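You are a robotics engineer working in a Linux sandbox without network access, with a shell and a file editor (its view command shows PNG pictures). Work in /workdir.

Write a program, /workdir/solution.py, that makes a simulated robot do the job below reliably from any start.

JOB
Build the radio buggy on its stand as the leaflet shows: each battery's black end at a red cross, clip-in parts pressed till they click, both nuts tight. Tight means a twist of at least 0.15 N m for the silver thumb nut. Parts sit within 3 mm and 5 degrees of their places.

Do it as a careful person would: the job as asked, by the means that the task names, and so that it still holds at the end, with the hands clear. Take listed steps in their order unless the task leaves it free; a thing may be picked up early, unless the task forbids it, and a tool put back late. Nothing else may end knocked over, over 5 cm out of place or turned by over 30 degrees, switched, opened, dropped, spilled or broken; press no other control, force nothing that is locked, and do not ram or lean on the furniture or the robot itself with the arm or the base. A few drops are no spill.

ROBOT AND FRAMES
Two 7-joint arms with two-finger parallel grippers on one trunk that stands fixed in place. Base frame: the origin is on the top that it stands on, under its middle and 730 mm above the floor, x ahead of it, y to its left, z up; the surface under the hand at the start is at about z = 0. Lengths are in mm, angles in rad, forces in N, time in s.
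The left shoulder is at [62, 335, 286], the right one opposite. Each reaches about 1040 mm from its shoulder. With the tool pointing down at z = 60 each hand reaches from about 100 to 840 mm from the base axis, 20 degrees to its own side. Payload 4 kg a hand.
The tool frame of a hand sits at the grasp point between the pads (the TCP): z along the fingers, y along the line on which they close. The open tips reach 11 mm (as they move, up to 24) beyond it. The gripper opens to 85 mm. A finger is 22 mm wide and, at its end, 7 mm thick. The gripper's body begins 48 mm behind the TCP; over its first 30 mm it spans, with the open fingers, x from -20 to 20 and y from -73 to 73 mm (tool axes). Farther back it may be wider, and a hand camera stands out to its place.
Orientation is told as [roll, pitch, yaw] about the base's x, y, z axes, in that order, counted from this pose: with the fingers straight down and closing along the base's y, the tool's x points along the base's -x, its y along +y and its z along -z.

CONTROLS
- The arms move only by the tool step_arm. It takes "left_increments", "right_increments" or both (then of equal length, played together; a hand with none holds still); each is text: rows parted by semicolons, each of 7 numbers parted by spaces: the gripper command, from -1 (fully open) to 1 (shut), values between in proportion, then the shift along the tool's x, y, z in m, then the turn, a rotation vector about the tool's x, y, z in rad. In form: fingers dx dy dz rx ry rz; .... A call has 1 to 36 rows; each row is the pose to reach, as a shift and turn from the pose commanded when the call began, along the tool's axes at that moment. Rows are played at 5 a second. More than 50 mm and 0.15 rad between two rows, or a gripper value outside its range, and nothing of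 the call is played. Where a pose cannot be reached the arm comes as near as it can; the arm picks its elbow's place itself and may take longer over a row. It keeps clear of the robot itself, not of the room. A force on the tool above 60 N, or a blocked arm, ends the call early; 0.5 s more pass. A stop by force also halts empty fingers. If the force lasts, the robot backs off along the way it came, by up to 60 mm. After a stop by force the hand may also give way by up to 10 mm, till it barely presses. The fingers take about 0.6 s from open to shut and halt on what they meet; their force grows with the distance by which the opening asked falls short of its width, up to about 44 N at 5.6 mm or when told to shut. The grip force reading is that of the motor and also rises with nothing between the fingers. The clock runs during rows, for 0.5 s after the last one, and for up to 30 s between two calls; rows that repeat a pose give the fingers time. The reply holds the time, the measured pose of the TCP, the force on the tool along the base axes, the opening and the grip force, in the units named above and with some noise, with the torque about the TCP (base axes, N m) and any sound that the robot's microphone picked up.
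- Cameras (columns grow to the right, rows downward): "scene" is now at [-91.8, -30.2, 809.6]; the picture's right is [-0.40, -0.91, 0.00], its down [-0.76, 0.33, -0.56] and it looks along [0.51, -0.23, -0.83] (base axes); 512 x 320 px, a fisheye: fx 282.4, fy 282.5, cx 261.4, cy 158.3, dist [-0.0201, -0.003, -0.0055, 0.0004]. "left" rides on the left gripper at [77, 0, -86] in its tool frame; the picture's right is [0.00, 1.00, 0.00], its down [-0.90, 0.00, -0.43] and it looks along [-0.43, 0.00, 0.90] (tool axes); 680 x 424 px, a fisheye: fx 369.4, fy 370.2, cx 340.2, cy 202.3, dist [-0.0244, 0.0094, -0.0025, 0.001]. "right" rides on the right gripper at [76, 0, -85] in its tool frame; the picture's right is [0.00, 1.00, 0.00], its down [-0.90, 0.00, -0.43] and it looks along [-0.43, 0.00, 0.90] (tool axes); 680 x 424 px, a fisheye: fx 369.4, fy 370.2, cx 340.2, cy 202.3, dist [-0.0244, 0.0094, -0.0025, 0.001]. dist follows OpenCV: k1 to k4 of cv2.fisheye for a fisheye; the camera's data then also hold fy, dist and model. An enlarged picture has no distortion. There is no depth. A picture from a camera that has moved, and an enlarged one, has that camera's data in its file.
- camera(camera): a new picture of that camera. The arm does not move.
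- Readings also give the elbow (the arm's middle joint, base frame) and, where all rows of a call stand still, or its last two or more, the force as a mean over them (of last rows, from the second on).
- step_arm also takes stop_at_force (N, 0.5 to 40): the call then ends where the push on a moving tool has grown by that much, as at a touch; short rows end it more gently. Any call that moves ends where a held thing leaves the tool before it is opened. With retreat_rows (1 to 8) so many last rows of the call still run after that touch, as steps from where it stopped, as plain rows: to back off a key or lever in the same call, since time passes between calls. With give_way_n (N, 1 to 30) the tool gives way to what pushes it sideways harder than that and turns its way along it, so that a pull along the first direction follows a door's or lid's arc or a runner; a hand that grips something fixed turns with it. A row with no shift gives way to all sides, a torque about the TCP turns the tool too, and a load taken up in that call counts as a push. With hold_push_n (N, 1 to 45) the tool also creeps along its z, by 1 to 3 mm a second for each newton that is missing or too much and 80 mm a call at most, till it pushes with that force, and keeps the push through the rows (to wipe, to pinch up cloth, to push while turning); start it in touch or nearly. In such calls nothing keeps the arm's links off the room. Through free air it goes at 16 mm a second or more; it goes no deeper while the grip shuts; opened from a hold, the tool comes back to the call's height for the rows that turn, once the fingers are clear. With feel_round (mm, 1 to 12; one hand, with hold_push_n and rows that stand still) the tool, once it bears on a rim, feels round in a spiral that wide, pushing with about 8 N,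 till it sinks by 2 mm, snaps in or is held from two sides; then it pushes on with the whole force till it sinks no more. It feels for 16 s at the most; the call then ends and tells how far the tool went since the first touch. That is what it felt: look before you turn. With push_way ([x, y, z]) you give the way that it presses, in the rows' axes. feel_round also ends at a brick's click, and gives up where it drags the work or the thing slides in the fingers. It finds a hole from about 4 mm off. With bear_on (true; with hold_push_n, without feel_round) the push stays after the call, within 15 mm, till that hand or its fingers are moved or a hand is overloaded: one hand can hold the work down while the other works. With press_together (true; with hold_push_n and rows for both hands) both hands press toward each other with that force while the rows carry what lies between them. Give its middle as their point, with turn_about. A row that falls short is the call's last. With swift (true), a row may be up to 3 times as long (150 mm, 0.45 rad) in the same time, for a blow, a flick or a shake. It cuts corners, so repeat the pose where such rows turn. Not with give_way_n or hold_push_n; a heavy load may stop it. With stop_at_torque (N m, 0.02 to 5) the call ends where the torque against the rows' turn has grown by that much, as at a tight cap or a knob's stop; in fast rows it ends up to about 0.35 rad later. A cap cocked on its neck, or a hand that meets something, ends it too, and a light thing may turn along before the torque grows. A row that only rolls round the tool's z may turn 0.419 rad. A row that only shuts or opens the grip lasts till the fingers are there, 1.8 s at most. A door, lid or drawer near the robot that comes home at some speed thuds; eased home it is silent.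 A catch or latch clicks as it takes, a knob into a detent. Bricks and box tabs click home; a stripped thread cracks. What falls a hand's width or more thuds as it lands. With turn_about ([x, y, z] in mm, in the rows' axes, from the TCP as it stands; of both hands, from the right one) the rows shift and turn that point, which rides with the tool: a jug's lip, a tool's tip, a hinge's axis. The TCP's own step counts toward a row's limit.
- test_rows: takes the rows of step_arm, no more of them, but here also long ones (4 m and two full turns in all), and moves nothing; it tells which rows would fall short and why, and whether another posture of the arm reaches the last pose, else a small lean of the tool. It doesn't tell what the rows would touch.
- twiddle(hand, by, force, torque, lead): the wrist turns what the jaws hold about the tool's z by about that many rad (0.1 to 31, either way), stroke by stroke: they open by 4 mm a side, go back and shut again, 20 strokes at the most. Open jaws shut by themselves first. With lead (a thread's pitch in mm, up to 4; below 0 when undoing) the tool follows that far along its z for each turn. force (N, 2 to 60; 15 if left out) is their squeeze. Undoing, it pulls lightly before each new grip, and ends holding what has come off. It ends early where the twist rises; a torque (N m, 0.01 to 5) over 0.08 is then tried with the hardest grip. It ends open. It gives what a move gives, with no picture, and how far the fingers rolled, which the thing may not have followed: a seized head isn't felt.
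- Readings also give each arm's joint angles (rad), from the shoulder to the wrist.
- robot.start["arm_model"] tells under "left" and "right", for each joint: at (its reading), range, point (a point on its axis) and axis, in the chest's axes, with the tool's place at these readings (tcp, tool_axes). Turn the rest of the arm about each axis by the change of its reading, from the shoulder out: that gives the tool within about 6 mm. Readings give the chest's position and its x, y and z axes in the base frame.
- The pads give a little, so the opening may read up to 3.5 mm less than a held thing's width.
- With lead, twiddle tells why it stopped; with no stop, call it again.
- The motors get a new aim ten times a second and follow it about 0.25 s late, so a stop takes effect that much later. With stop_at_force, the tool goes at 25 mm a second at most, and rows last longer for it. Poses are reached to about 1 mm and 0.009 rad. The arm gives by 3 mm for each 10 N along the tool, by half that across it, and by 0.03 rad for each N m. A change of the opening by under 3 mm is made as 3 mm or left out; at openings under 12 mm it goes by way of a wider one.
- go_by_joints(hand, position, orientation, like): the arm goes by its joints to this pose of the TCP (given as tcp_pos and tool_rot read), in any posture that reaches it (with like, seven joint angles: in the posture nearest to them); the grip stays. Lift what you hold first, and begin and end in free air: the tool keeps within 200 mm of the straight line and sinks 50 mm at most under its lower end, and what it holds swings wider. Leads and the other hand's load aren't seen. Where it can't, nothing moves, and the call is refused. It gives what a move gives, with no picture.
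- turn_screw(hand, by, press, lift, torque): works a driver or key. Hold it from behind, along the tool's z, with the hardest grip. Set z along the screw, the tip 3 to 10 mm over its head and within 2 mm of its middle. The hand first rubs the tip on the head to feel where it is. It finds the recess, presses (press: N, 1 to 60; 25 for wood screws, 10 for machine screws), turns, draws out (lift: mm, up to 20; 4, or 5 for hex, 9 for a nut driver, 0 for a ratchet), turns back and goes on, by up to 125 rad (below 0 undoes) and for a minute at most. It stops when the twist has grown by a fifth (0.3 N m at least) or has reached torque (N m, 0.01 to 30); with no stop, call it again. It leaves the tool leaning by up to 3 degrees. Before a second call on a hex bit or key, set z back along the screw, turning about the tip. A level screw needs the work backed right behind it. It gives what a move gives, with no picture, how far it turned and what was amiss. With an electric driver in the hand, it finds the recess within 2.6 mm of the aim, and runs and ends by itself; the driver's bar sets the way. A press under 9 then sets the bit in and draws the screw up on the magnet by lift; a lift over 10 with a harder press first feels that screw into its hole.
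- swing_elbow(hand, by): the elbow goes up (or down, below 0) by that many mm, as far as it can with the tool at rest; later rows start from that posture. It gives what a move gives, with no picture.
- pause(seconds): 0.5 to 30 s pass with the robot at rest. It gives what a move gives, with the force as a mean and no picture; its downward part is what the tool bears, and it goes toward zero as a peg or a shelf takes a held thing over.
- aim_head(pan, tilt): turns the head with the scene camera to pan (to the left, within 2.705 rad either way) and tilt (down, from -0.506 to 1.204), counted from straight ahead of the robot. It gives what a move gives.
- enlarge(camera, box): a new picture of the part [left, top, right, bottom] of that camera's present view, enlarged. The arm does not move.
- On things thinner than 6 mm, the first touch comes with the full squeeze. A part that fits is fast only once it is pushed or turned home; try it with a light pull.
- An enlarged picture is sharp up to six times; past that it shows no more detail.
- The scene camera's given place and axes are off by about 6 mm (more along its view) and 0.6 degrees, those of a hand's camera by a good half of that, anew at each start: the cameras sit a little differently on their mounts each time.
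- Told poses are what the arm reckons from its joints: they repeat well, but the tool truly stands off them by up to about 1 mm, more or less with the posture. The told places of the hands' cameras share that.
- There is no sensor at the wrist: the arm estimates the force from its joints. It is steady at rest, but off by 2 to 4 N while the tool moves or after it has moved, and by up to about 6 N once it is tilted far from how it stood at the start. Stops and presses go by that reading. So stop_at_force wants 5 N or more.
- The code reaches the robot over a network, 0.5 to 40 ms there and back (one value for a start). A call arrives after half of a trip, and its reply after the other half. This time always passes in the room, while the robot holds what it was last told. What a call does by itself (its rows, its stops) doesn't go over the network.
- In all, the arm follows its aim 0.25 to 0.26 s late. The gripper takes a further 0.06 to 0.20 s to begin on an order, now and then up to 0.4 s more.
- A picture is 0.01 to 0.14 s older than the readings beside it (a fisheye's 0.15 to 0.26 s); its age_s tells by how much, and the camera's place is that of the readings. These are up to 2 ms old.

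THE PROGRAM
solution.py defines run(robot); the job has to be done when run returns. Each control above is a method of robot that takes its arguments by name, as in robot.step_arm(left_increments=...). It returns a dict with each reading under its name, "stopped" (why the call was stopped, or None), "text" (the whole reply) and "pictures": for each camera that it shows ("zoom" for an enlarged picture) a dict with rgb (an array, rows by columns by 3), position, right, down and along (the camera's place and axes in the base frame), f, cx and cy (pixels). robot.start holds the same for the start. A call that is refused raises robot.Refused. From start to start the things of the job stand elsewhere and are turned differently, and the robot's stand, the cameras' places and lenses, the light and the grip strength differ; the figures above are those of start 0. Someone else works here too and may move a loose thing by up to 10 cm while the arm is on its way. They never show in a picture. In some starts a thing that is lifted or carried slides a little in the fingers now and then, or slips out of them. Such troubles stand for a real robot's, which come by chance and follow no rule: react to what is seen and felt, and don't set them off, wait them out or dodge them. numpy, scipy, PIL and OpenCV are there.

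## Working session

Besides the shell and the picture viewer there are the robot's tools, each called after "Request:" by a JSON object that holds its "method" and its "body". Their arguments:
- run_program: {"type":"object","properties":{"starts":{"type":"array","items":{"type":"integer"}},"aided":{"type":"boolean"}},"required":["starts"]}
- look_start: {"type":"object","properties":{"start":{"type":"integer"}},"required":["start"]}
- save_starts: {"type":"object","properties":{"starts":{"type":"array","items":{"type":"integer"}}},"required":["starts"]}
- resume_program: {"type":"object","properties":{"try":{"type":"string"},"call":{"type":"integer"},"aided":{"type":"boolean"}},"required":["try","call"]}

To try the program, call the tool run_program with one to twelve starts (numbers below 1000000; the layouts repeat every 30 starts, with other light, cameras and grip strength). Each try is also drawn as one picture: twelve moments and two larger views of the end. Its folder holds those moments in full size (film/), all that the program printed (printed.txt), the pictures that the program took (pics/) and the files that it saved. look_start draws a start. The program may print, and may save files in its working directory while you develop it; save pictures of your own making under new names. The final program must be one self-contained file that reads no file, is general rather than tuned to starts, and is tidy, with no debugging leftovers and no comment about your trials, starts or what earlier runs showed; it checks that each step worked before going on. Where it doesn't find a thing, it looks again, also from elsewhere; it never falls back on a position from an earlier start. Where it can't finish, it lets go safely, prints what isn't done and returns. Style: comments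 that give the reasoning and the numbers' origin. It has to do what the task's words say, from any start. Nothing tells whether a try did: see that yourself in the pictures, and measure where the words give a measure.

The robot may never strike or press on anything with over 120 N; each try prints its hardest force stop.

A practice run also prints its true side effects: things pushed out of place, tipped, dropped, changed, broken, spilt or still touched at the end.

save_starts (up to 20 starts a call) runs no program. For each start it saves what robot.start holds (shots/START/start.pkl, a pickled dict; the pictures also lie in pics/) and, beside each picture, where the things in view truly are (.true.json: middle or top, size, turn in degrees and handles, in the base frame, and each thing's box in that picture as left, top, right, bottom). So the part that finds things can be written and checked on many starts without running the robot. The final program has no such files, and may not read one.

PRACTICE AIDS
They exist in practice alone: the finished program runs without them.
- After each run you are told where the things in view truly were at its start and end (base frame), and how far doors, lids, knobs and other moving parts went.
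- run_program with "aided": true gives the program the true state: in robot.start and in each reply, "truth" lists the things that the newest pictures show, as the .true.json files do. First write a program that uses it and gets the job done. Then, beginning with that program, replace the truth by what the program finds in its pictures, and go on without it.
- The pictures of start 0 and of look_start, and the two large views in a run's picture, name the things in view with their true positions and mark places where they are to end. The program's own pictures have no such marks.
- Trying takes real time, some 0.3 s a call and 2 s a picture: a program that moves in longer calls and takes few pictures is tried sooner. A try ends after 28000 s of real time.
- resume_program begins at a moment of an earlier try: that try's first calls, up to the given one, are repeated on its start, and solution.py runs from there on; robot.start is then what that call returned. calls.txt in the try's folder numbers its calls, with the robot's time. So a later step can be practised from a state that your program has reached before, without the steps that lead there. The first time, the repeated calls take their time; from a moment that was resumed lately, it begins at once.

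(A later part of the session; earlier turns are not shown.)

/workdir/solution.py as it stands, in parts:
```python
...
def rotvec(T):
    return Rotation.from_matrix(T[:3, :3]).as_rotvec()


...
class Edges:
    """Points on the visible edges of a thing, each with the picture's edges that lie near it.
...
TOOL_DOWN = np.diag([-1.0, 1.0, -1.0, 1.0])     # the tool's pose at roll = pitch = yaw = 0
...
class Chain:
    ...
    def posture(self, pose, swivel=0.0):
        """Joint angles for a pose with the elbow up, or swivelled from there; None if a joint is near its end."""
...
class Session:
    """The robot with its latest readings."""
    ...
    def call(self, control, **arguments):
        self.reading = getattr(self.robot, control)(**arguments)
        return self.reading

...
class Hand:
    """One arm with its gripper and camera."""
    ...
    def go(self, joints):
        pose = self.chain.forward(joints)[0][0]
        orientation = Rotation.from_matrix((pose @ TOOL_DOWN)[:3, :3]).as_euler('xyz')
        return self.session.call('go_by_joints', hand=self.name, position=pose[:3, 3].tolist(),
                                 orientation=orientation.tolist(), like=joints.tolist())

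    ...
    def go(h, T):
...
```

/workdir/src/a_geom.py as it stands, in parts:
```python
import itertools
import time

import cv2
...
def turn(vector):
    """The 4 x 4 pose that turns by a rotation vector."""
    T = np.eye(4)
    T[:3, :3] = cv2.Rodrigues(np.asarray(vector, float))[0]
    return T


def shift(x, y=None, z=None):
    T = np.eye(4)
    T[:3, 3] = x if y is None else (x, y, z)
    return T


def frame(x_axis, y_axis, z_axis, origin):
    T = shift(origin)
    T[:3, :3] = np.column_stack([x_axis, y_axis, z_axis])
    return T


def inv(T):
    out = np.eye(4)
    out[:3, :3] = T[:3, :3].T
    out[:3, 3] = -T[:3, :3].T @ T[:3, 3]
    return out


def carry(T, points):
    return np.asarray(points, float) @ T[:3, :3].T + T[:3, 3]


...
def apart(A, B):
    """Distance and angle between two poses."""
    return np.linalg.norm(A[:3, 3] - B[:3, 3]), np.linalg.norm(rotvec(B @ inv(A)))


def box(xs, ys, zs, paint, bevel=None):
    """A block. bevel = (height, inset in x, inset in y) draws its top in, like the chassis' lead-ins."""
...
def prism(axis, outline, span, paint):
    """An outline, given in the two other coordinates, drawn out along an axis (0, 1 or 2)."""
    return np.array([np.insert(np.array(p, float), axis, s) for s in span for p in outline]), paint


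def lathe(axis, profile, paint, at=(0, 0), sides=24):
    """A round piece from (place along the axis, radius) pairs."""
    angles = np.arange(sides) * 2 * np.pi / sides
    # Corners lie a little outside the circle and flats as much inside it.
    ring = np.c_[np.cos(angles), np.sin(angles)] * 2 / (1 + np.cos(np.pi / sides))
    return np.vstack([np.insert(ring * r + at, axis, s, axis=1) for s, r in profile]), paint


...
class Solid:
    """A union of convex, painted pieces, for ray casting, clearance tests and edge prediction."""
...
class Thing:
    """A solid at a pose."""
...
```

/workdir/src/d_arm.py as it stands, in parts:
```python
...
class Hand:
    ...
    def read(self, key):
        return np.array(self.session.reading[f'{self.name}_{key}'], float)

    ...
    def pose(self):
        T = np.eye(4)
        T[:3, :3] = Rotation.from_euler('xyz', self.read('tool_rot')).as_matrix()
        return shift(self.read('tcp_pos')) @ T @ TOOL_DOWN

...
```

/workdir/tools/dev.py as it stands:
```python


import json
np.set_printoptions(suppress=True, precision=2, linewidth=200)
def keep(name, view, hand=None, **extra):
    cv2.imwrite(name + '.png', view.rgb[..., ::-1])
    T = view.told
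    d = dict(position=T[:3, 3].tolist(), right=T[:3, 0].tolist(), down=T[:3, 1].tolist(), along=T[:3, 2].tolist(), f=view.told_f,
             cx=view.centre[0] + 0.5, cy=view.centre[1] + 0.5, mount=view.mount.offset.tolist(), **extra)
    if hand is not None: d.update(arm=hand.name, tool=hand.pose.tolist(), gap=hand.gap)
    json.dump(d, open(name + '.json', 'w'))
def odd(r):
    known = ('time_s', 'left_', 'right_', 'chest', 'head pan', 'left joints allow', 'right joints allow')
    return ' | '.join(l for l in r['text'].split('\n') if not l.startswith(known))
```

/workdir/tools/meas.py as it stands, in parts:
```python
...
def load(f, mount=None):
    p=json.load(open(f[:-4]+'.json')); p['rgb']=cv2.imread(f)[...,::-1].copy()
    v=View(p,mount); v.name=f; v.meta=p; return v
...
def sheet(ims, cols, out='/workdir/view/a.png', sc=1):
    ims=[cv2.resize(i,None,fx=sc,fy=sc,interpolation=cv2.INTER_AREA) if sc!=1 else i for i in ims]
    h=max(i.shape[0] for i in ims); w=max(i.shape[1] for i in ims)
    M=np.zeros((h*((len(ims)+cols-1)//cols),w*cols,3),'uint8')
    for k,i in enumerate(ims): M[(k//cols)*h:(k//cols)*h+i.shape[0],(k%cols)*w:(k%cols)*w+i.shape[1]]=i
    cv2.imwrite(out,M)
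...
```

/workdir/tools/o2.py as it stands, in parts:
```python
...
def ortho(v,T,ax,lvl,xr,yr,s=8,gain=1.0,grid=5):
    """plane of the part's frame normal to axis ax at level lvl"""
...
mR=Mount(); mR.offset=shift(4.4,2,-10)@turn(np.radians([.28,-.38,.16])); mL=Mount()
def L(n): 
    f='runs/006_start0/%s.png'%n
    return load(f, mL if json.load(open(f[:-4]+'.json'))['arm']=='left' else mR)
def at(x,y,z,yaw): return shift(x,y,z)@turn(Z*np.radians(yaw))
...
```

View /workdir/view/a.png

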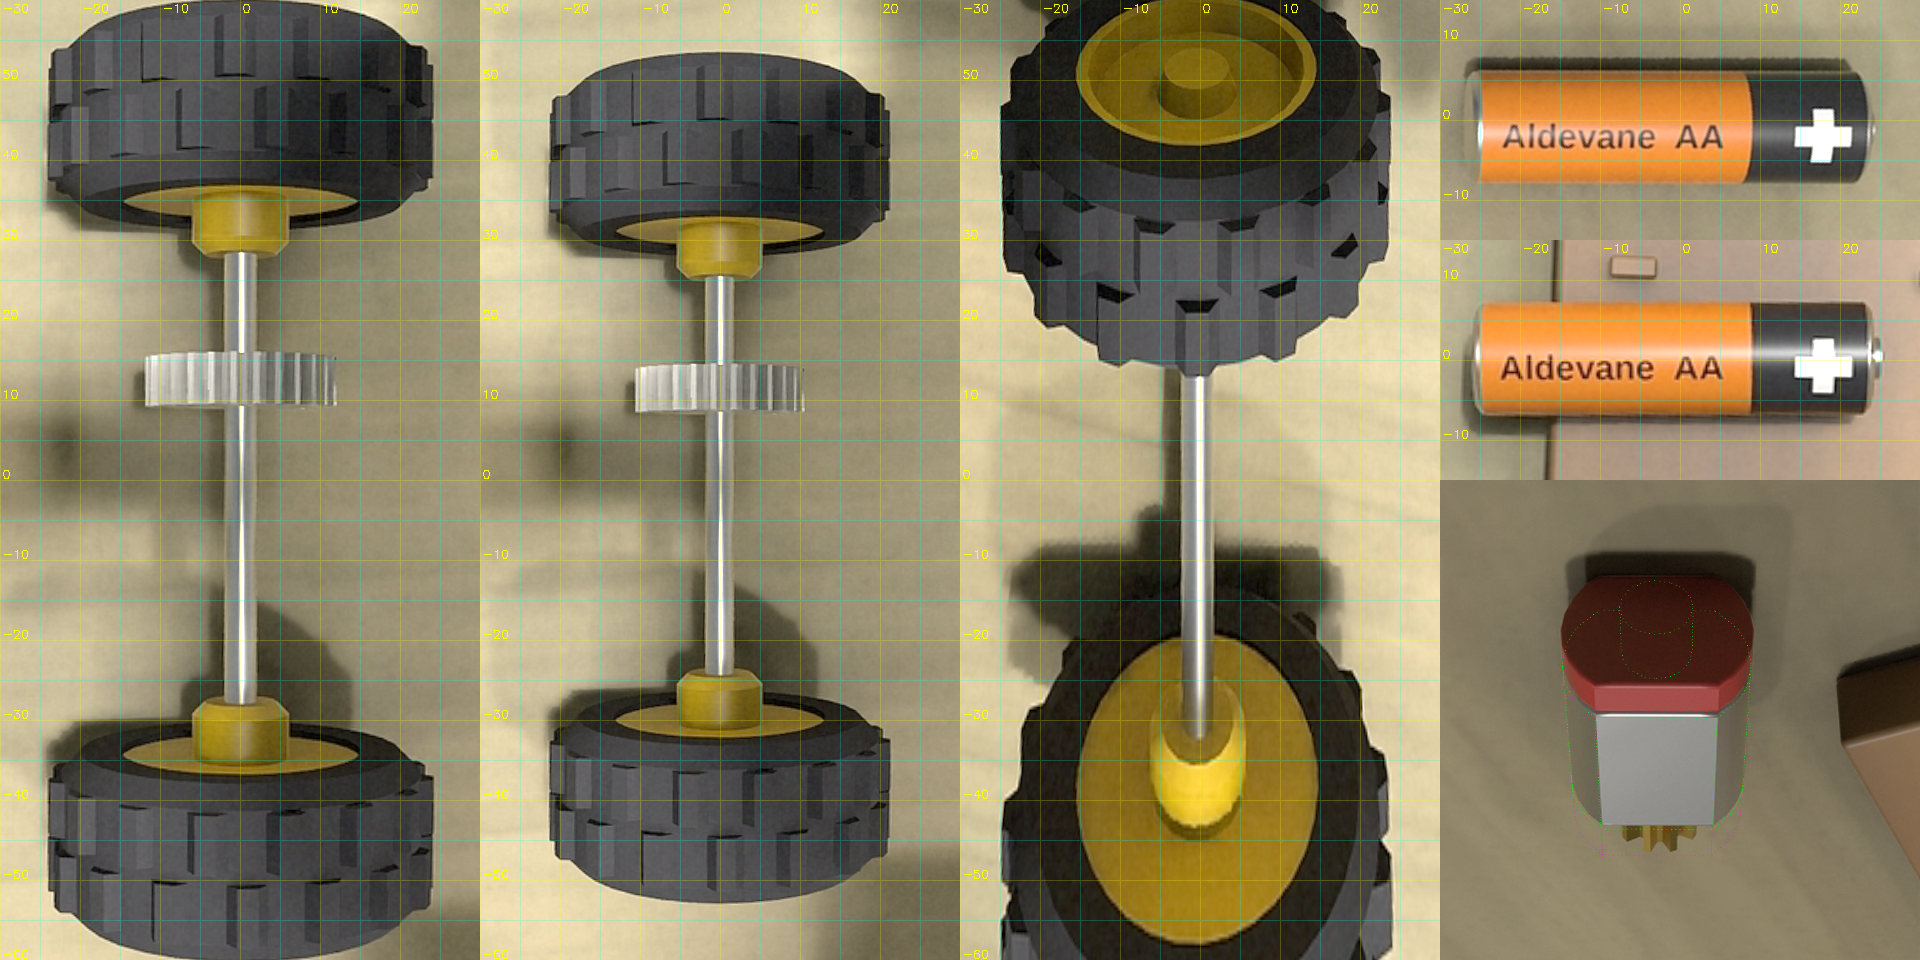

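```bash
cd /workdir
cat > /tmp/g.py <<'E'
__name__='x'
exec(open('/workdir/tools/o2.py').read())
mR.offset=shift(4,1.25,-9.5)@turn(np.radians([0.02,-.21,.11])); mL.offset=shift(1.57,-.74,1.22)@turn(np.radians([.14,0,0]))
C=at(309.57,-149.61,32.45,-89.93)
V=[load(f,mR) for f in sorted(glob.glob('runs/005_start0/ch??.png'))]+[load(f,mL) for f in sorted(glob.glob('runs/007_start0/cl??.png'))]
for k,v in enumerate(V): print(k,carry(inv(C),v.pose[:3,3]).round(0),end=';')
o=load('runs/007_start0/own85.png',mL)
ims=[ortho(o,C,2,-30,(-170,-30),(-50,50),s=4.5),ortho(o,C,2,0,(-170,-30),(-50,50),s=4.5)]
ims+=[ortho(V[22],C,1,-28,(-150,-10),(-50,50),s=4.5),ortho(V[23],C,1,-28,(10,150),(-50,50),s=4.5),ortho(V[21],C,1,28,(10,150),(-50,50),s=4.5),ortho(L('wing4'),at(449.4,-444.9,0,0),2,22,(-50,50),(-90,10),s=4.5)]
sheet(ims,3)
E
python3 /tmp/g.py
```

```text
0 [-84.   1. 221.];1 [ -4.   1. 221.];2 [ 76.   1. 221.];3 [ -84. -169.  135.];4 [ -31. -169.  135.];5 [ -30. -169.  135.];6 [-71. -96. 159.];7 [  9. -96. 159.];8 [ 70. -95. 160.];9 [-352.    5.  160.];10 [-272.    5.  160.];11 [-192.    5.  160.];12 [-202.    5.  222.];13 [-123.    5.  222.];14 [-43.   5. 222.];15 [-200.  100.  196.];16 [-120.  100.  197.];17 [-40. 100. 197.];18 [  9.  -0. 225.];19 [130.  -0. 225.];20 [ 52.  99. 182.];21 [-58. 102. 213.];22 [ 61. 102. 213.];23 [-158.   87.  196.];24 [-38.  87. 196.];25 [-128.    3.  227.];26 [-10.   2. 226.];
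```

View /workdir/view/a.png

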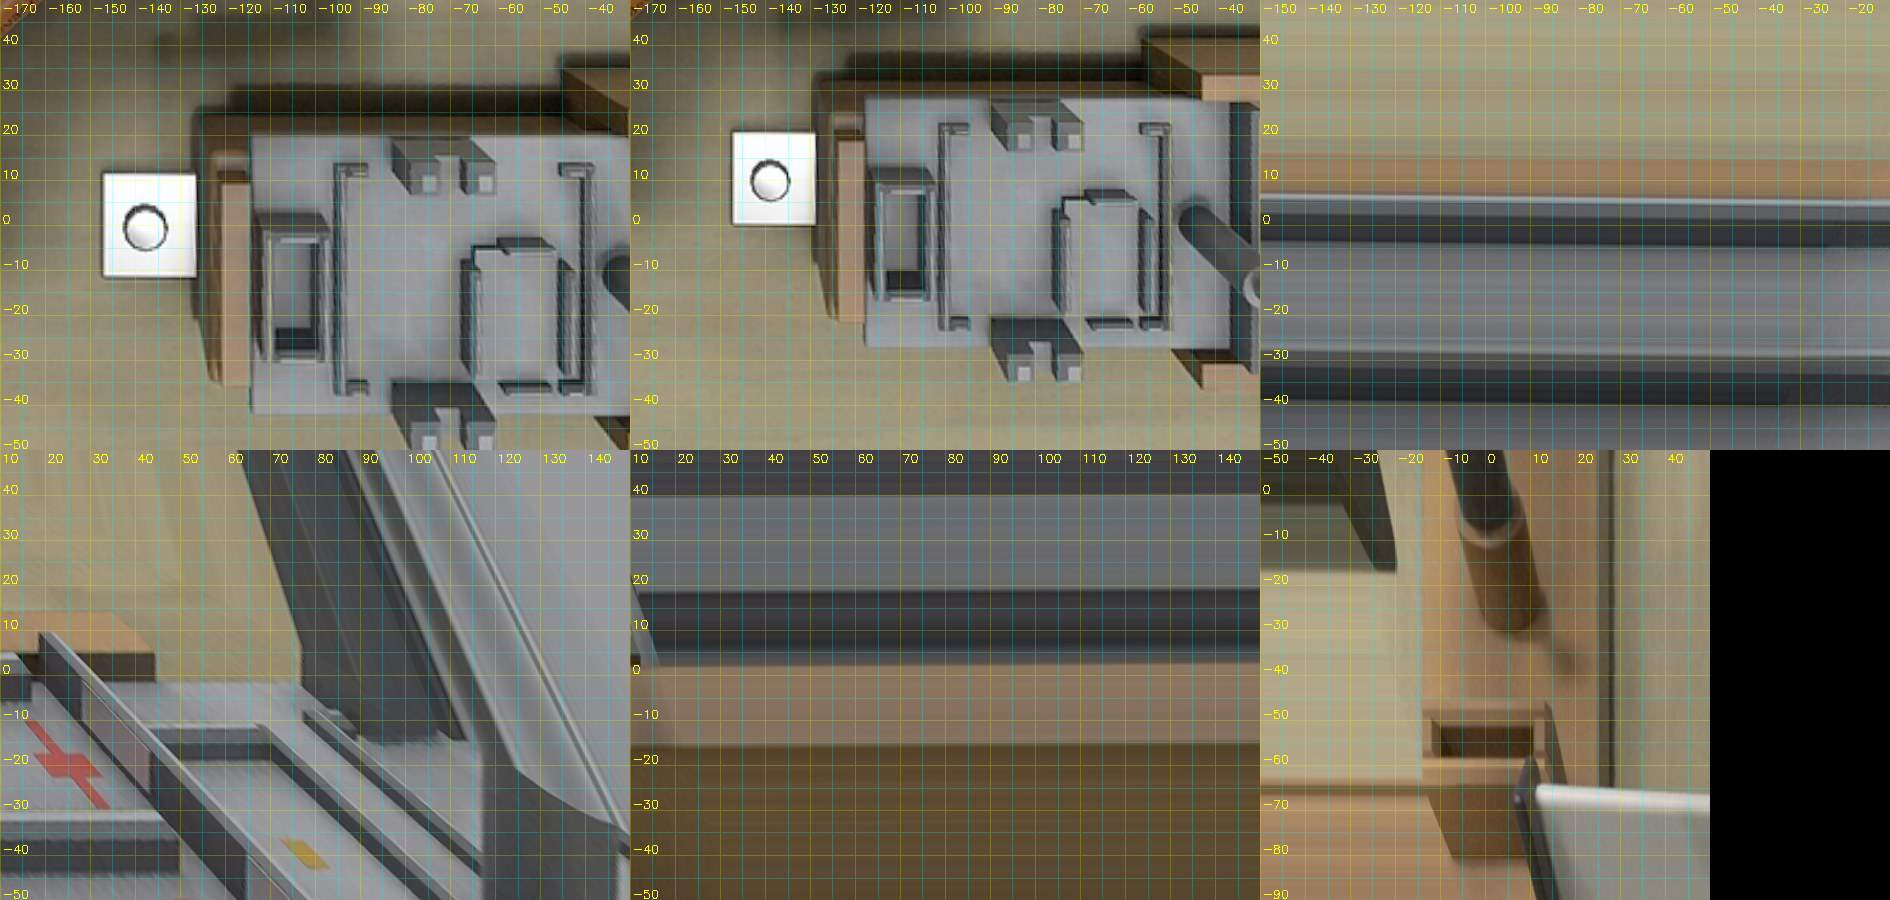

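```bash
cd /workdir && cat > tools/mk.sh <<'E'
#!/bin/bash
# mk.sh [dev main file]: library + dev helpers + main -> solution.py
cd /workdir
if [ -n "$1" ]; then cat src/[a-y]_*.py tools/dev.py "$1" > solution.py; else cat src/*.py > solution.py; fi
python3 -m py_compile solution.py && rm -rf __pycache__
E
chmod +x tools/mk.sh; cat > /tmp/main.py <<'E'
def run(robot):
    S = Session(robot); L, R = Hand(S, 'left'), Hand(S, 'right')
    def dn(x, y, z, yaw): return shift(x, y, z) @ turn(Z * yaw) @ TOOL_DOWN
    def row(h, d, r=(0,0,0), n=1, hold=1):
        Rm = h.pose[:3,:3]
        t = ['-1 ' + ' '.join('%.6f' % v for v in (*(Rm.T @ np.array(d) / 1000 * min(1,(k+1)/n)), *(Rm.T @ np.array(r)* min(1,(k+1)/n)))) for k in range(n+hold)]
        return S.call('step_arm', **{h.name + '_increments': ';'.join(t)})
    def err(h, T): return np.r_[h.pose[:3,3]-T[:3,3], 1000*rotvec(h.pose @ inv(T))].round(1)
    T = dn(310, -230, 200, -1.57)
    R.go(R.chain.posture(T)); print('go', err(R,T))
    for k in range(3): row(R,(0,0,0)); print('zero', err(R,T))
    S.call('pause', seconds=2); print('pause', err(R,T))
    for ax in (0,1,2):
        out=[]
        for s in (.3,.3,.3,.3,.3,-.3,-.3,-.3,-.3,-.3):
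            row(R, np.eye(3)[ax]*s); out.append(err(R,T)[:3])
        print('ax',ax); print(np.array(out).T)
    out=[]
    for d in ((5,0,0),(-5,0,0),(0,5,0),(0,-5,0),(0,0,5),(0,0,-5),(0,0,20),(0,0,-20),(0,0,20),(0,0,-20)):
        row(R,d,n=3); T=shift(*d)@T; out.append(err(R,T))
    print(np.array(out).T)
    out=[]
    for k in range(6):
        e=err(R,T); row(R,-e[:3],-e[3:]/1000); out.append(err(R,T))
    print('corr'); print(np.array(out).T)
    out=[]
    for k in range(10):
        row(R,(0,0,-1)); T=shift(0,0,-1)@T; out.append(err(R,T))
    print('down'); print(np.array(out).T)
E
tools/mk.sh /tmp/main.py
```

```text
(no output)
```

Request:
{"method": "run_program", "body": {"starts": [0]}}

```text
start 0: the program ran to its end; ended at 66 s after 61 calls; force stops 0; side effects: none; picture: runs/008_start0/film.png
truly, at the start (base frame, mm): geared rear axle middle [190.0, 74.0, 24.0], turned -95.0 degrees; plain front axle middle [224.0, 175.0, 24.0], turned -74.0 degrees; buggy body middle [208.0, -493.0, 16.0], turned 37.0 degrees; toy motor middle [392.0, 183.0, 8.0], turned -114.0 degrees; gearbox cover middle [401.0, 287.0, 14.0], turned 111.0 degrees; axle clamp middle [540.0, 205.0, 11.0], turned -139.0 degrees; orange battery middle [449.0, 225.0, 7.0], turned -21.0 degrees; orange battery middle [454.0, 120.0, 17.0], turned -178.0 degrees; orange battery middle [368.0, 13.0, 7.0], turned -48.0 degrees; radio receiver middle [221.0, -185.0, 9.0], turned 48.0 degrees; buggy bumper middle [382.0, -263.0, 7.0], turned 176.0 degrees; silver thumb nut middle [364.0, -358.0, 14.0], turned 43.0 degrees; silver thumb nut middle [545.0, -434.0, 14.0], turned -92.0 degrees; buggy aerial middle [450.0, -445.0, 58.0], turned -90.0 degrees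; buggy wing middle [509.0, -514.0, 12.0], turned 87.0 degrees; buggy leaflet middle [604.0, -147.0, 133.0], turned -88.0 degrees
truly, at the end (base frame, mm): geared rear axle middle [190.0, 74.0, 24.0], turned -95.0 degrees; plain front axle middle [224.0, 175.0, 24.0], turned -74.0 degrees; buggy body middle [208.0, -493.0, 16.0], turned 37.0 degrees; toy motor middle [392.0, 183.0, 8.0], turned -114.0 degrees; gearbox cover middle [401.0, 287.0, 14.0], turned 111.0 degrees; axle clamp middle [540.0, 205.0, 11.0], turned -139.0 degrees; orange battery middle [449.0, 225.0, 7.0], turned -21.0 degrees; orange battery middle [454.0, 120.0, 17.0], turned -178.0 degrees; orange battery middle [368.0, 13.0, 7.0], turned -48.0 degrees; radio receiver middle [221.0, -185.0, 9.0], turned 48.0 degrees; buggy bumper middle [382.0, -263.0, 7.0], turned 176.0 degrees; silver thumb nut middle [364.0, -358.0, 14.0], turned 43.0 degrees; silver thumb nut middle [545.0, -434.0, 14.0], turned -92.0 degrees; buggy aerial middle [450.0, -445.0, 58.0], turned -90.0 degrees; buggy wing middle [509.0, -514.0, 12.0], turned 87.0 degrees; buggy chassis middle [310.0, -150.0, 54.0], turned -90.0 degrees
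go [-0.6  1.4 -0.3  1.  -0.  -3. ]
zero [-0.5  1.5 -0.3  0.   0.  -1. ]
zero [-0.5  1.5 -0.3  1.   0.  -1. ]
zero [-0.5  1.5 -0.3  1.   0.  -1. ]
pause [-0.5  1.5 -0.3  1.   0.  -1. ]
ax 0
[[-0.5 -0.5  0.6  0.5  0.5  0.5  0.5  0.5 -0.4 -0.4]
 [ 1.5  1.5  1.1  1.1  1.1  1.1  1.1  1.1  1.7  1.6]
 [-0.3 -0.3 -0.2 -0.1 -0.1 -0.1 -0.1 -0.1 -0.3 -0.3]]
ax 1
[[-0.4 -0.4 -0.4 -0.7 -0.8 -0.8 -0.8 -0.8 -0.8 -1. ]
 [ 1.6  1.6  1.6  2.2  2.4  2.4  2.4  2.4  2.4  1.5]
 [-0.3 -0.3 -0.3 -0.3 -0.1 -0.1 -0.1 -0.1 -0.1 -0.1]]
ax 2
[[-1.  -1.1 -1.1 -1.1 -1.  -1.  -1.1 -1.1 -1.1 -1.2]
 [ 1.5  1.5  1.4  1.4  1.4  1.3  1.2  1.2  1.2  1.3]
 [-0.2  0.7  0.6  0.6  1.8  1.6  0.5  0.6  0.6 -0.6]]
[[-0.5 -0.9 -0.6 -0.6 -0.5 -0.6 -0.4 -0.5 -0.8 -1. ]
 [ 1.5  1.1  0.7  1.1  1.   1.1  1.3  1.3  1.5  1.3]
 [-0.2 -0.6 -0.7  0.2  0.1 -0.1 -0.1 -0.2 -0.1  0.4]
 [ 0.   1.   0.   1.   1.  -0.   1.  -0.   1.  -0. ]
 [ 0.   0.   0.   0.   0.   2.   0.   2.   0.   2. ]
 [-1.  -1.  -1.  -1.  -1.  -1.  -1.  -1.  -1.  -1. ]]
corr
[[ 0.1  0.4  0.3  0.  -0.3 -0.2]
 [-0.3 -0.2 -0.2  0.9  0.   0. ]
 [-0.8  0.3  0.2 -0.1 -0.3 -0.3]
 [-0.   1.   0.  -2.  -2.   2. ]
 [ 2.   0.   0.  -3.  -3.   4. ]
 [-1.  -1.  -1.   5.   5.  -4. ]]
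down
[[-0.2 -0.3  0.  -0.1 -0.2 -0.2 -0.4 -0.3 -0.2 -0.3]
 [ 0.   0.  -0.1 -0.2 -0.1 -0.2 -0.1 -0.1 -0.1 -0.1]
 [ 0.7  0.3  0.2  0.4  0.2  0.1  0.  -0.1 -0.2 -0.1]
 [ 2.   2.   2.   2.   2.   2.   2.   2.   2.   2. ]
 [ 4.   4.   4.   4.   4.   4.   4.   4.   4.   4. ]
 [-4.  -4.  -4.  -4.  -4.  -4.  -4.  -4.  -4.  -4. ]]
```

```bash
cd /workdir
head -5 runs/008_start0/calls.txt | cut -c1-200; sed -n 30,36p runs/007_start0/calls.txt | cut -c1-160
cat > src/b_models.py <<'E'


# ---------------------------------------------------------------- the kit, as measured in enlarged pictures

# Typical colours under the room's light.
COLOURS = {
    'table': (150, 135, 95), 'wood': (160, 110, 72), 'grey': (125, 125, 130), 'blue': (42, 72, 140),
    'green': (48, 118, 62), 'purple': (85, 42, 125), 'red': (180, 40, 40), 'orange': (195, 100, 32),
    'yellow': (170, 125, 28), 'black': (38, 38, 42), 'white': (210, 205, 195), 'steel': (165, 165, 165),
    'brass': (190, 150, 60), 'hole': (45, 42, 36), 'mirror': (140, 130, 100), 'silver': (175, 175, 178),
    'paper': (190, 180, 170), 'robot': (40, 40, 38),
}
PAINTS = list(COLOURS)
LOG_COLOURS = np.log(np.array(list(COLOURS.values()), float) + 6)
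# These may show any brightness and take on the colour of what is near them.
SHINY = np.isin(PAINTS, ('steel', 'brass', 'hole', 'mirror', 'silver'))
BOTH = (-1, 1)

# Places along the chassis, whose frame has its origin on the middle of its floor and x to the front.
DECK = 32.0                             # the floor's height over the table
AXLES, POSTS = (-82, 82), (-44, 60)
BAYS = (-17.75, 17.75, 0)               # the middle one last: its neighbours then guide it in


def chassis_pieces():
    def rib(xs, ys, height):
        return box(xs, ys, (0, height), 'grey', (1.2, 0.7, 0.7))

    pieces = [box((-118, 118), (-28, 28), (-4, 0), 'grey'), box((-126, 126), (-25, 25), (-DECK, -4), 'wood'),
              box((-74, -58), (-19.3, 6.3), (0, 3), 'grey'),
              rib((-76, -74), (-17, 4), 6.1), rib((-58, -56), (-17, 4), 6.1),
              rib((-70.7, -61.3), (-20.8, -19.3), 6.1), rib((-70.7, -61.3), (6.3, 7.8), 6.1)]
    for s in BOTH:
        pieces += [box((s * 118.4, s * 124.4), (-20, 20), (-4, 0), 'wood'),
                   box((s * 126, s * 147), (-12, 12), (-DECK, 2 - DECK), 'steel'),
                   box((-45, 45), (s * 28.4, s * 34.4), (-DECK, 5), 'wood'),
                   box((-8 + s * 25.7, -8 + s * 28.8), (-28, 28), (0, 12), 'grey', (1.5, 1, 0.1)),
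                   rib((38 + s * 12.4, 38 + s * 14.5), (-20.4, 20.4), 4.6),
                   rib((23.5, 52.5), (s * 18.3, s * 20.4), 4.6),
                   rib((-110.4 + s * 4.2, -110.4 + s * 6.6), (-12.5, 12.5), 12),
                   rib((-117, -103.8), (s * 10.2, s * 12.5), 12),
                   rib((-76 + s * 23.4, -76 + s * 25.5), (-22.5, 22.5), 3.7),
                   rib((82 + s * 14.4, 82 + s * 16.5), (-22.5, 22.5), 3.7),
                   lathe(2, [(0, 3), (8, 3), (11, 1.3)], 'grey', (110, s * 14), 16)]
        for x in AXLES:
            pieces.append(box((x - 8, x + 8), (s * 21, s * 27), (0, 11), 'grey'))
            pieces += [box((x + t * 2.4, x + t * 8), (s * 21, s * 27), (0, 18), 'grey', (2.5, 1.5, 1.5)) for t in BOTH]
        pieces += [box((-28, 12), (s * y - 1.5, s * y + 1.5), (0, 7.4), 'grey', (1.5, 1, 1)) for y in (8.87, 26.6)]
        pieces += [box((36, 40), (s * y - 1.25, s * y + 1.25), (0, 0.2), 'brass') for y in (3, 9)]
    for x in POSTS:
        pieces += [lathe(2, [(0, 4.1), (32, 4.1)], 'grey', (x, 0), 16),
                   lathe(2, [(32, 2.4), (47, 2.4), (48, 1.6)], 'steel', (x, 0), 16)]
    for y in BAYS:
        pieces += [box((8 - a, 8 + a), (y - b, y + b), (0, 0.15), 'red') for a, b in ((5, 1.2), (1.2, 5))]
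    return pieces


def motor_pieces():
    # A circle of 20 mm with two flats 15.5 mm apart.
    arc = np.linspace(-0.887, 0.887, 7)
    outline = 10 * np.vstack([s * np.c_[np.sin(arc), np.cos(arc)] for s in BOTH])
    return [prism(1, outline, (-12.5, -8), 'red'), prism(1, outline, (-8, 12.3), 'steel'),
            lathe(1, [(12.3, 1), (15.2, 1)], 'steel', sides=8), lathe(1, [(15.2, 4.9), (21.2, 4.9)], 'brass', sides=16)]


def axle_pieces():
    pieces = [lathe(1, [(-28, 2), (28, 2)], 'steel', sides=16)]
    for s in BOTH:
        pieces += [lathe(1, [(s * 27.6, 4.3), (s * 29, 5.6), (s * 34, 5.6)], 'yellow', sides=16),
                   lathe(1, [(s * 34, 19.5), (s * 36.5, 23.5), (s * 51.5, 23.5), (s * 54, 19.5)], 'black', sides=20),
                   lathe(1, [(s * 33.9, 14.5), (s * 54.1, 15)], 'yellow', sides=16)]
    return pieces


def cap_pieces(half, height, paint):
    """The gearbox cover and the axle clamp: a roof on two legs, with a block over each bearing."""
    pieces = [box((-half, half), (-27, 27), (height - 3, height), paint, (0.7, 0.7, 0.7))]
    for s in BOTH:
        pieces += [box((-half, half), (s * 21.2, s * 27), (18.2, height - 3), paint),
                   box((s * (half - 3), s * half), (-20.1, 20.1), (0, height - 3), paint)]
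    return pieces


def body_pieces():
    def slab(outline, paint):
        return np.array([(x, s * y, z) for x, y, z in outline for s in BOTH], float), paint

    pieces = [box((-101, 99), (-28, 28), (0, 2.5), 'red'),
              slab([(-26.5, 20.5, 2.5), (44, 20.5, 2.5), (44, 20.5, 4.5), (-26.5, 20.5, 4.5),
                    (-14, 19.8, 20.7), (23, 19.8, 20.7)], 'red'),
              slab([(99, 25.7, 2.5), (99, 25.7, 0), (119, 25.7, -10.2), (118, 25.7, -12)], 'red'),
              slab([(27.5, 16.4, 17.5), (41.6, 16.4, 6.7), (26.5, 16.4, 16.5), (40.6, 16.4, 5.7)], 'black'),
              lathe(2, [(2.5, 5.6), (11.6, 5.6)], 'black', (-76, 13), 16)]
    for s in BOTH:
        pieces += [prism(1, [(-49, 0), (51.5, 0), (46, -12), (-43.5, -12)], (s * 26, s * 28), 'red'),
                   box((67.7, 98.6), (s * 2.7, s * 9.3), (2.5, 2.7), 'white'),
                   box((-11.4, 19.4), (s * 2.7, s * 9.3), (20.7, 20.9), 'white')]
    return pieces + [lathe(2, [(2.5, 2.8), (2.6, 2.8)], 'hole', (x, 0), 16) for x in POSTS]


def gripper_pieces(gap):
    """The hand in its tool's frame. The fingers swing on links, so their tips advance as they shut."""
    tip, y = tip_reach(gap), gap / 2
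    pieces = [prism(0, [(-20, -48), (20, -48), (43, -80), (43, -100), (-43, -100), (-43, -80)], (-18, 18), 'robot'),
              lathe(2, [(-90, 38), (-190, 46)], 'robot', sides=8),
              prism(1, [(30, -112), (62, -90), (84, -82), (97, -108), (35, -128)], (-14, 14), 'robot'),
              box((30, 88), (-47, 47), (-162, -134), 'robot'), box((-52, -30), (-18, 18), (-124, -80), 'robot')]
    for s in BOTH:
        pieces += [box((-11, 11), (s * y, s * (y + 7.3)), (tip - 37.5, tip), 'robot'),
                   box((-7.7, 7.7), (s * y, s * (y + 13)), (tip - 45, tip - 6.5), 'robot'),
                   prism(0, [(s * a, b) for a, b in ((y + 2, tip - 38), (y + 14, tip - 38), (y + 32, tip - 47),
                                                     (62 + y / 6, -66 - y / 2), (40, -96), (8, -80))], (-14, 14), 'robot'),
                   prism(0, [(s * a, b) for a, b in ((y + 1, tip - 46), (y + 14, tip - 40), (20, -84), (6, -80))],
                         (-19.7, 19.7), 'robot')]
    return pieces


def tip_reach(gap):
    """How far the finger tips stand beyond the TCP: 11 mm when open and 24 mm when shut, on links of 57.5 mm."""
    return np.sqrt(57.5 ** 2 - (gap / 2 - 5.7) ** 2) - 33.1


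@functools.cache
def gripper(gap):
    return Solid(gripper_pieces(gap))


CHASSIS = Solid(chassis_pieces())
BATTERY_RACK = Solid([box((-30, 30), (-75, 75), (0, 10), 'wood')] + [
    box((s * 17, s * 23), (y + t * 6.3, y + t * 9.1), (10, 12.3), 'wood') for s in BOTH for t in BOTH for y in (-50, 0, 50)])
AERIAL_RACK = Solid([box((-22.5, 22.5), (-68, 139), (0, 10), 'wood'), lathe(2, [(10, 7.7), (20, 7.7)], 'wood', sides=16),
                     box((-13.5, 13.5), (-60, -46), (10, 22), 'wood'),
                     *(lathe(2, [(10, 1.8), (19, 1.8)], 'steel', (0, y), 8) for y in (55, 110))])
# The leaflet leans back on a prop; its origin is the middle of its lower edge.
LEAFLET = Solid([prism(1, [(0, 0), (190, 265), (193, 0)], (-210, 210), 'paper')])
E
python3 - <<'E'
import re
s=open('/workdir/src/a_geom.py').read()
s=s.replace("import itertools\nimport time\n","import functools\nimport itertools\n")
open('/workdir/src/a_geom.py','w').write(s)
E
cat > /tmp/g.py <<'E'
__name__='x'
exec(open('/workdir/tools/o2.py').read())
mR.offset=shift(4,1.25,-9.5)@turn(np.radians([0.02,-.21,.11])); mL.offset=shift(1.57,-.74,1.22)@turn(np.radians([.14,0,0]))
ims=[]
def ov(v,t):
    im=np.clip(255*(v.rgb[...,::-1]/255.*2)**0.7,0,255).astype('uint8')
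    e=Edges(v,t,[],1,count=3000)
    for p in e.pixels: cv2.circle(im,tuple(np.round(p).astype(int)),1,(0,255,0),-1)
    return im
for n,g in (('hx85',85),('hx20',20),('hy85',85)):
    v=load('runs/007_start0/%s.png'%n,mR); ims.append(ov(v,Thing(gripper(g),np.array(v.meta['other']))))
for n,g in (('own85',85),('own20',20),('own0',0)):
    v=load('runs/007_start0/%s.png'%n,mL); ims.append(ov(v,Thing(gripper(g),np.array(v.meta['tool']))))
sheet(ims,3,sc=0.85)
E
python3 /tmp/g.py
```

```text
1 4.3 s go_by_joints
2 5.3 s step_arm
3 6.2 s step_arm
4 7.1 s step_arm
5 9.7 s pause
30 37.8 s enlarge
31 39.6 s go_by_joints
32 40.5 s step_arm
33 41.4 s step_arm
34 41.5 s enlarge
35 44.8 s go_by_joints
36 45.8 s step_armTraceback (most recent call last):
  File "/tmp/g.py", line 13, in <module>
    v=load('runs/007_start0/%s.png'%n,mL); ims.append(ov(v,Thing(gripper(g),np.array(v.meta['tool']))))
                                                      ~~^^^^^^^^^^^^^^^^^^^^^^^^^^^^^^^^^^^^^^^^^^^^^^
  File "/tmp/g.py", line 8, in ov
    for p in e.pixels: cv2.circle(im,tuple(np.round(p).astype(int)),1,(0,255,0),-1)
             ^^^^^^^^
AttributeError: 'Edges' object has no attribute 'pixels'
```

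View /workdir/view/a.png

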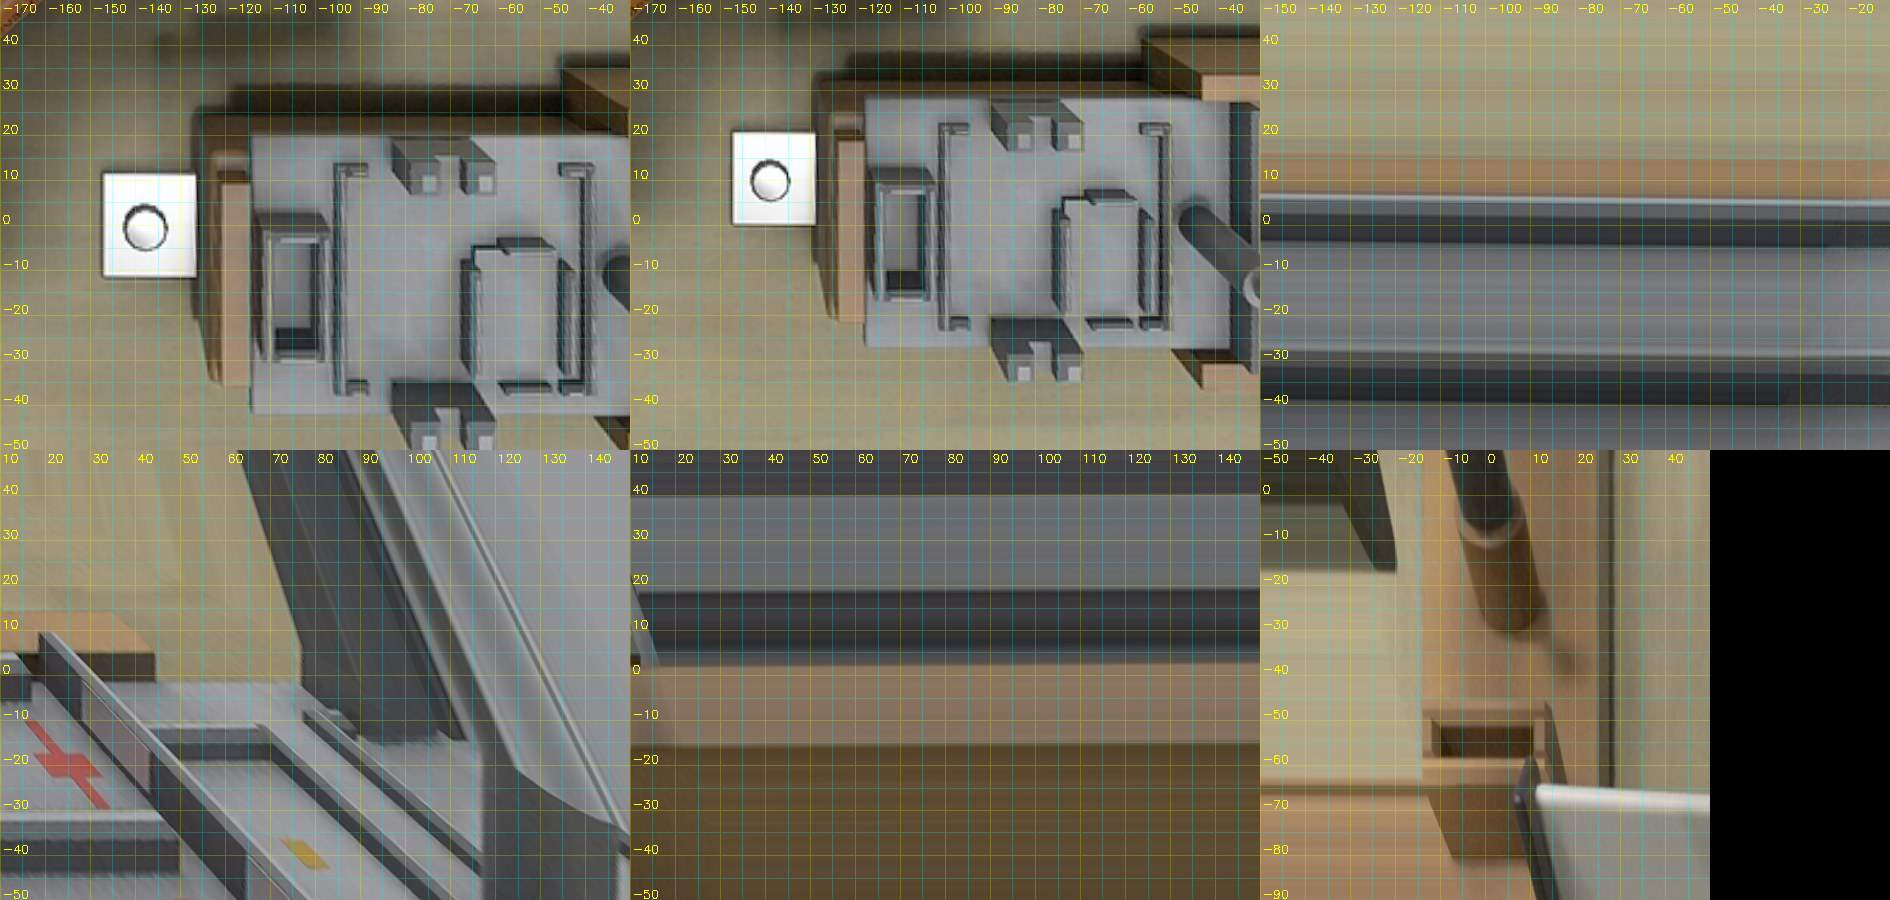

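```bash
cd /workdir && python3 - <<'E'
s=open('/workdir/src/b_models.py').read()
s=s.replace('''def gripper_pieces(gap):
    """The hand in its tool's frame. The fingers swing on links, so their tips advance as they shut."""
    tip, y = tip_reach(gap), gap / 2
    pieces = [prism(0, [(-20, -48), (20, -48), (43, -80), (43, -100), (-43, -100), (-43, -80)], (-18, 18), 'robot'),
              lathe(2, [(-90, 38), (-190, 46)], 'robot', sides=8),
              prism(1, [(30, -112), (62, -90), (84, -82), (97, -108), (35, -128)], (-14, 14), 'robot'),
              box((30, 88), (-47, 47), (-162, -134), 'robot'), box((-52, -30), (-18, 18), (-124, -80), 'robot')]
''','''def jaw_pieces(gap):
    """The palm and the fingers with their links, in the tool's frame."""
    tip, y = tip_reach(gap), gap / 2
    pieces = [prism(0, [(-20, -48), (20, -48), (43, -80), (43, -100), (-43, -100), (-43, -80)], (-18, 18), 'robot')]
''')
s=s.replace('''@functools.cache
def gripper(gap):
    return Solid(gripper_pieces(gap))
''','''@functools.cache
def jaws(gap):
    """What a hand's camera sees of that hand."""
    return Solid(jaw_pieces(gap))


@functools.cache
def gripper(gap):
    """The whole hand: jaws, wrist, the camera on its stalk and the two housings."""
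    return Solid(jaw_pieces(gap) + [
        lathe(2, [(-90, 38), (-190, 46)], 'robot', sides=8),
        prism(1, [(30, -112), (62, -90), (84, -82), (97, -108), (35, -128)], (-14, 14), 'robot'),
        box((30, 88), (-47, 47), (-162, -134), 'robot'), box((-52, -30), (-18, 18), (-124, -80), 'robot')])
''')
open('/workdir/src/b_models.py','w').write(s)
E
sed -i "s/Thing(gripper(g),np.array(v.meta\['tool'\]))/Thing(jaws(g),np.array(v.meta['tool']))/" /tmp/g.py; python3 /tmp/g.py
```

```text
(no output)
```

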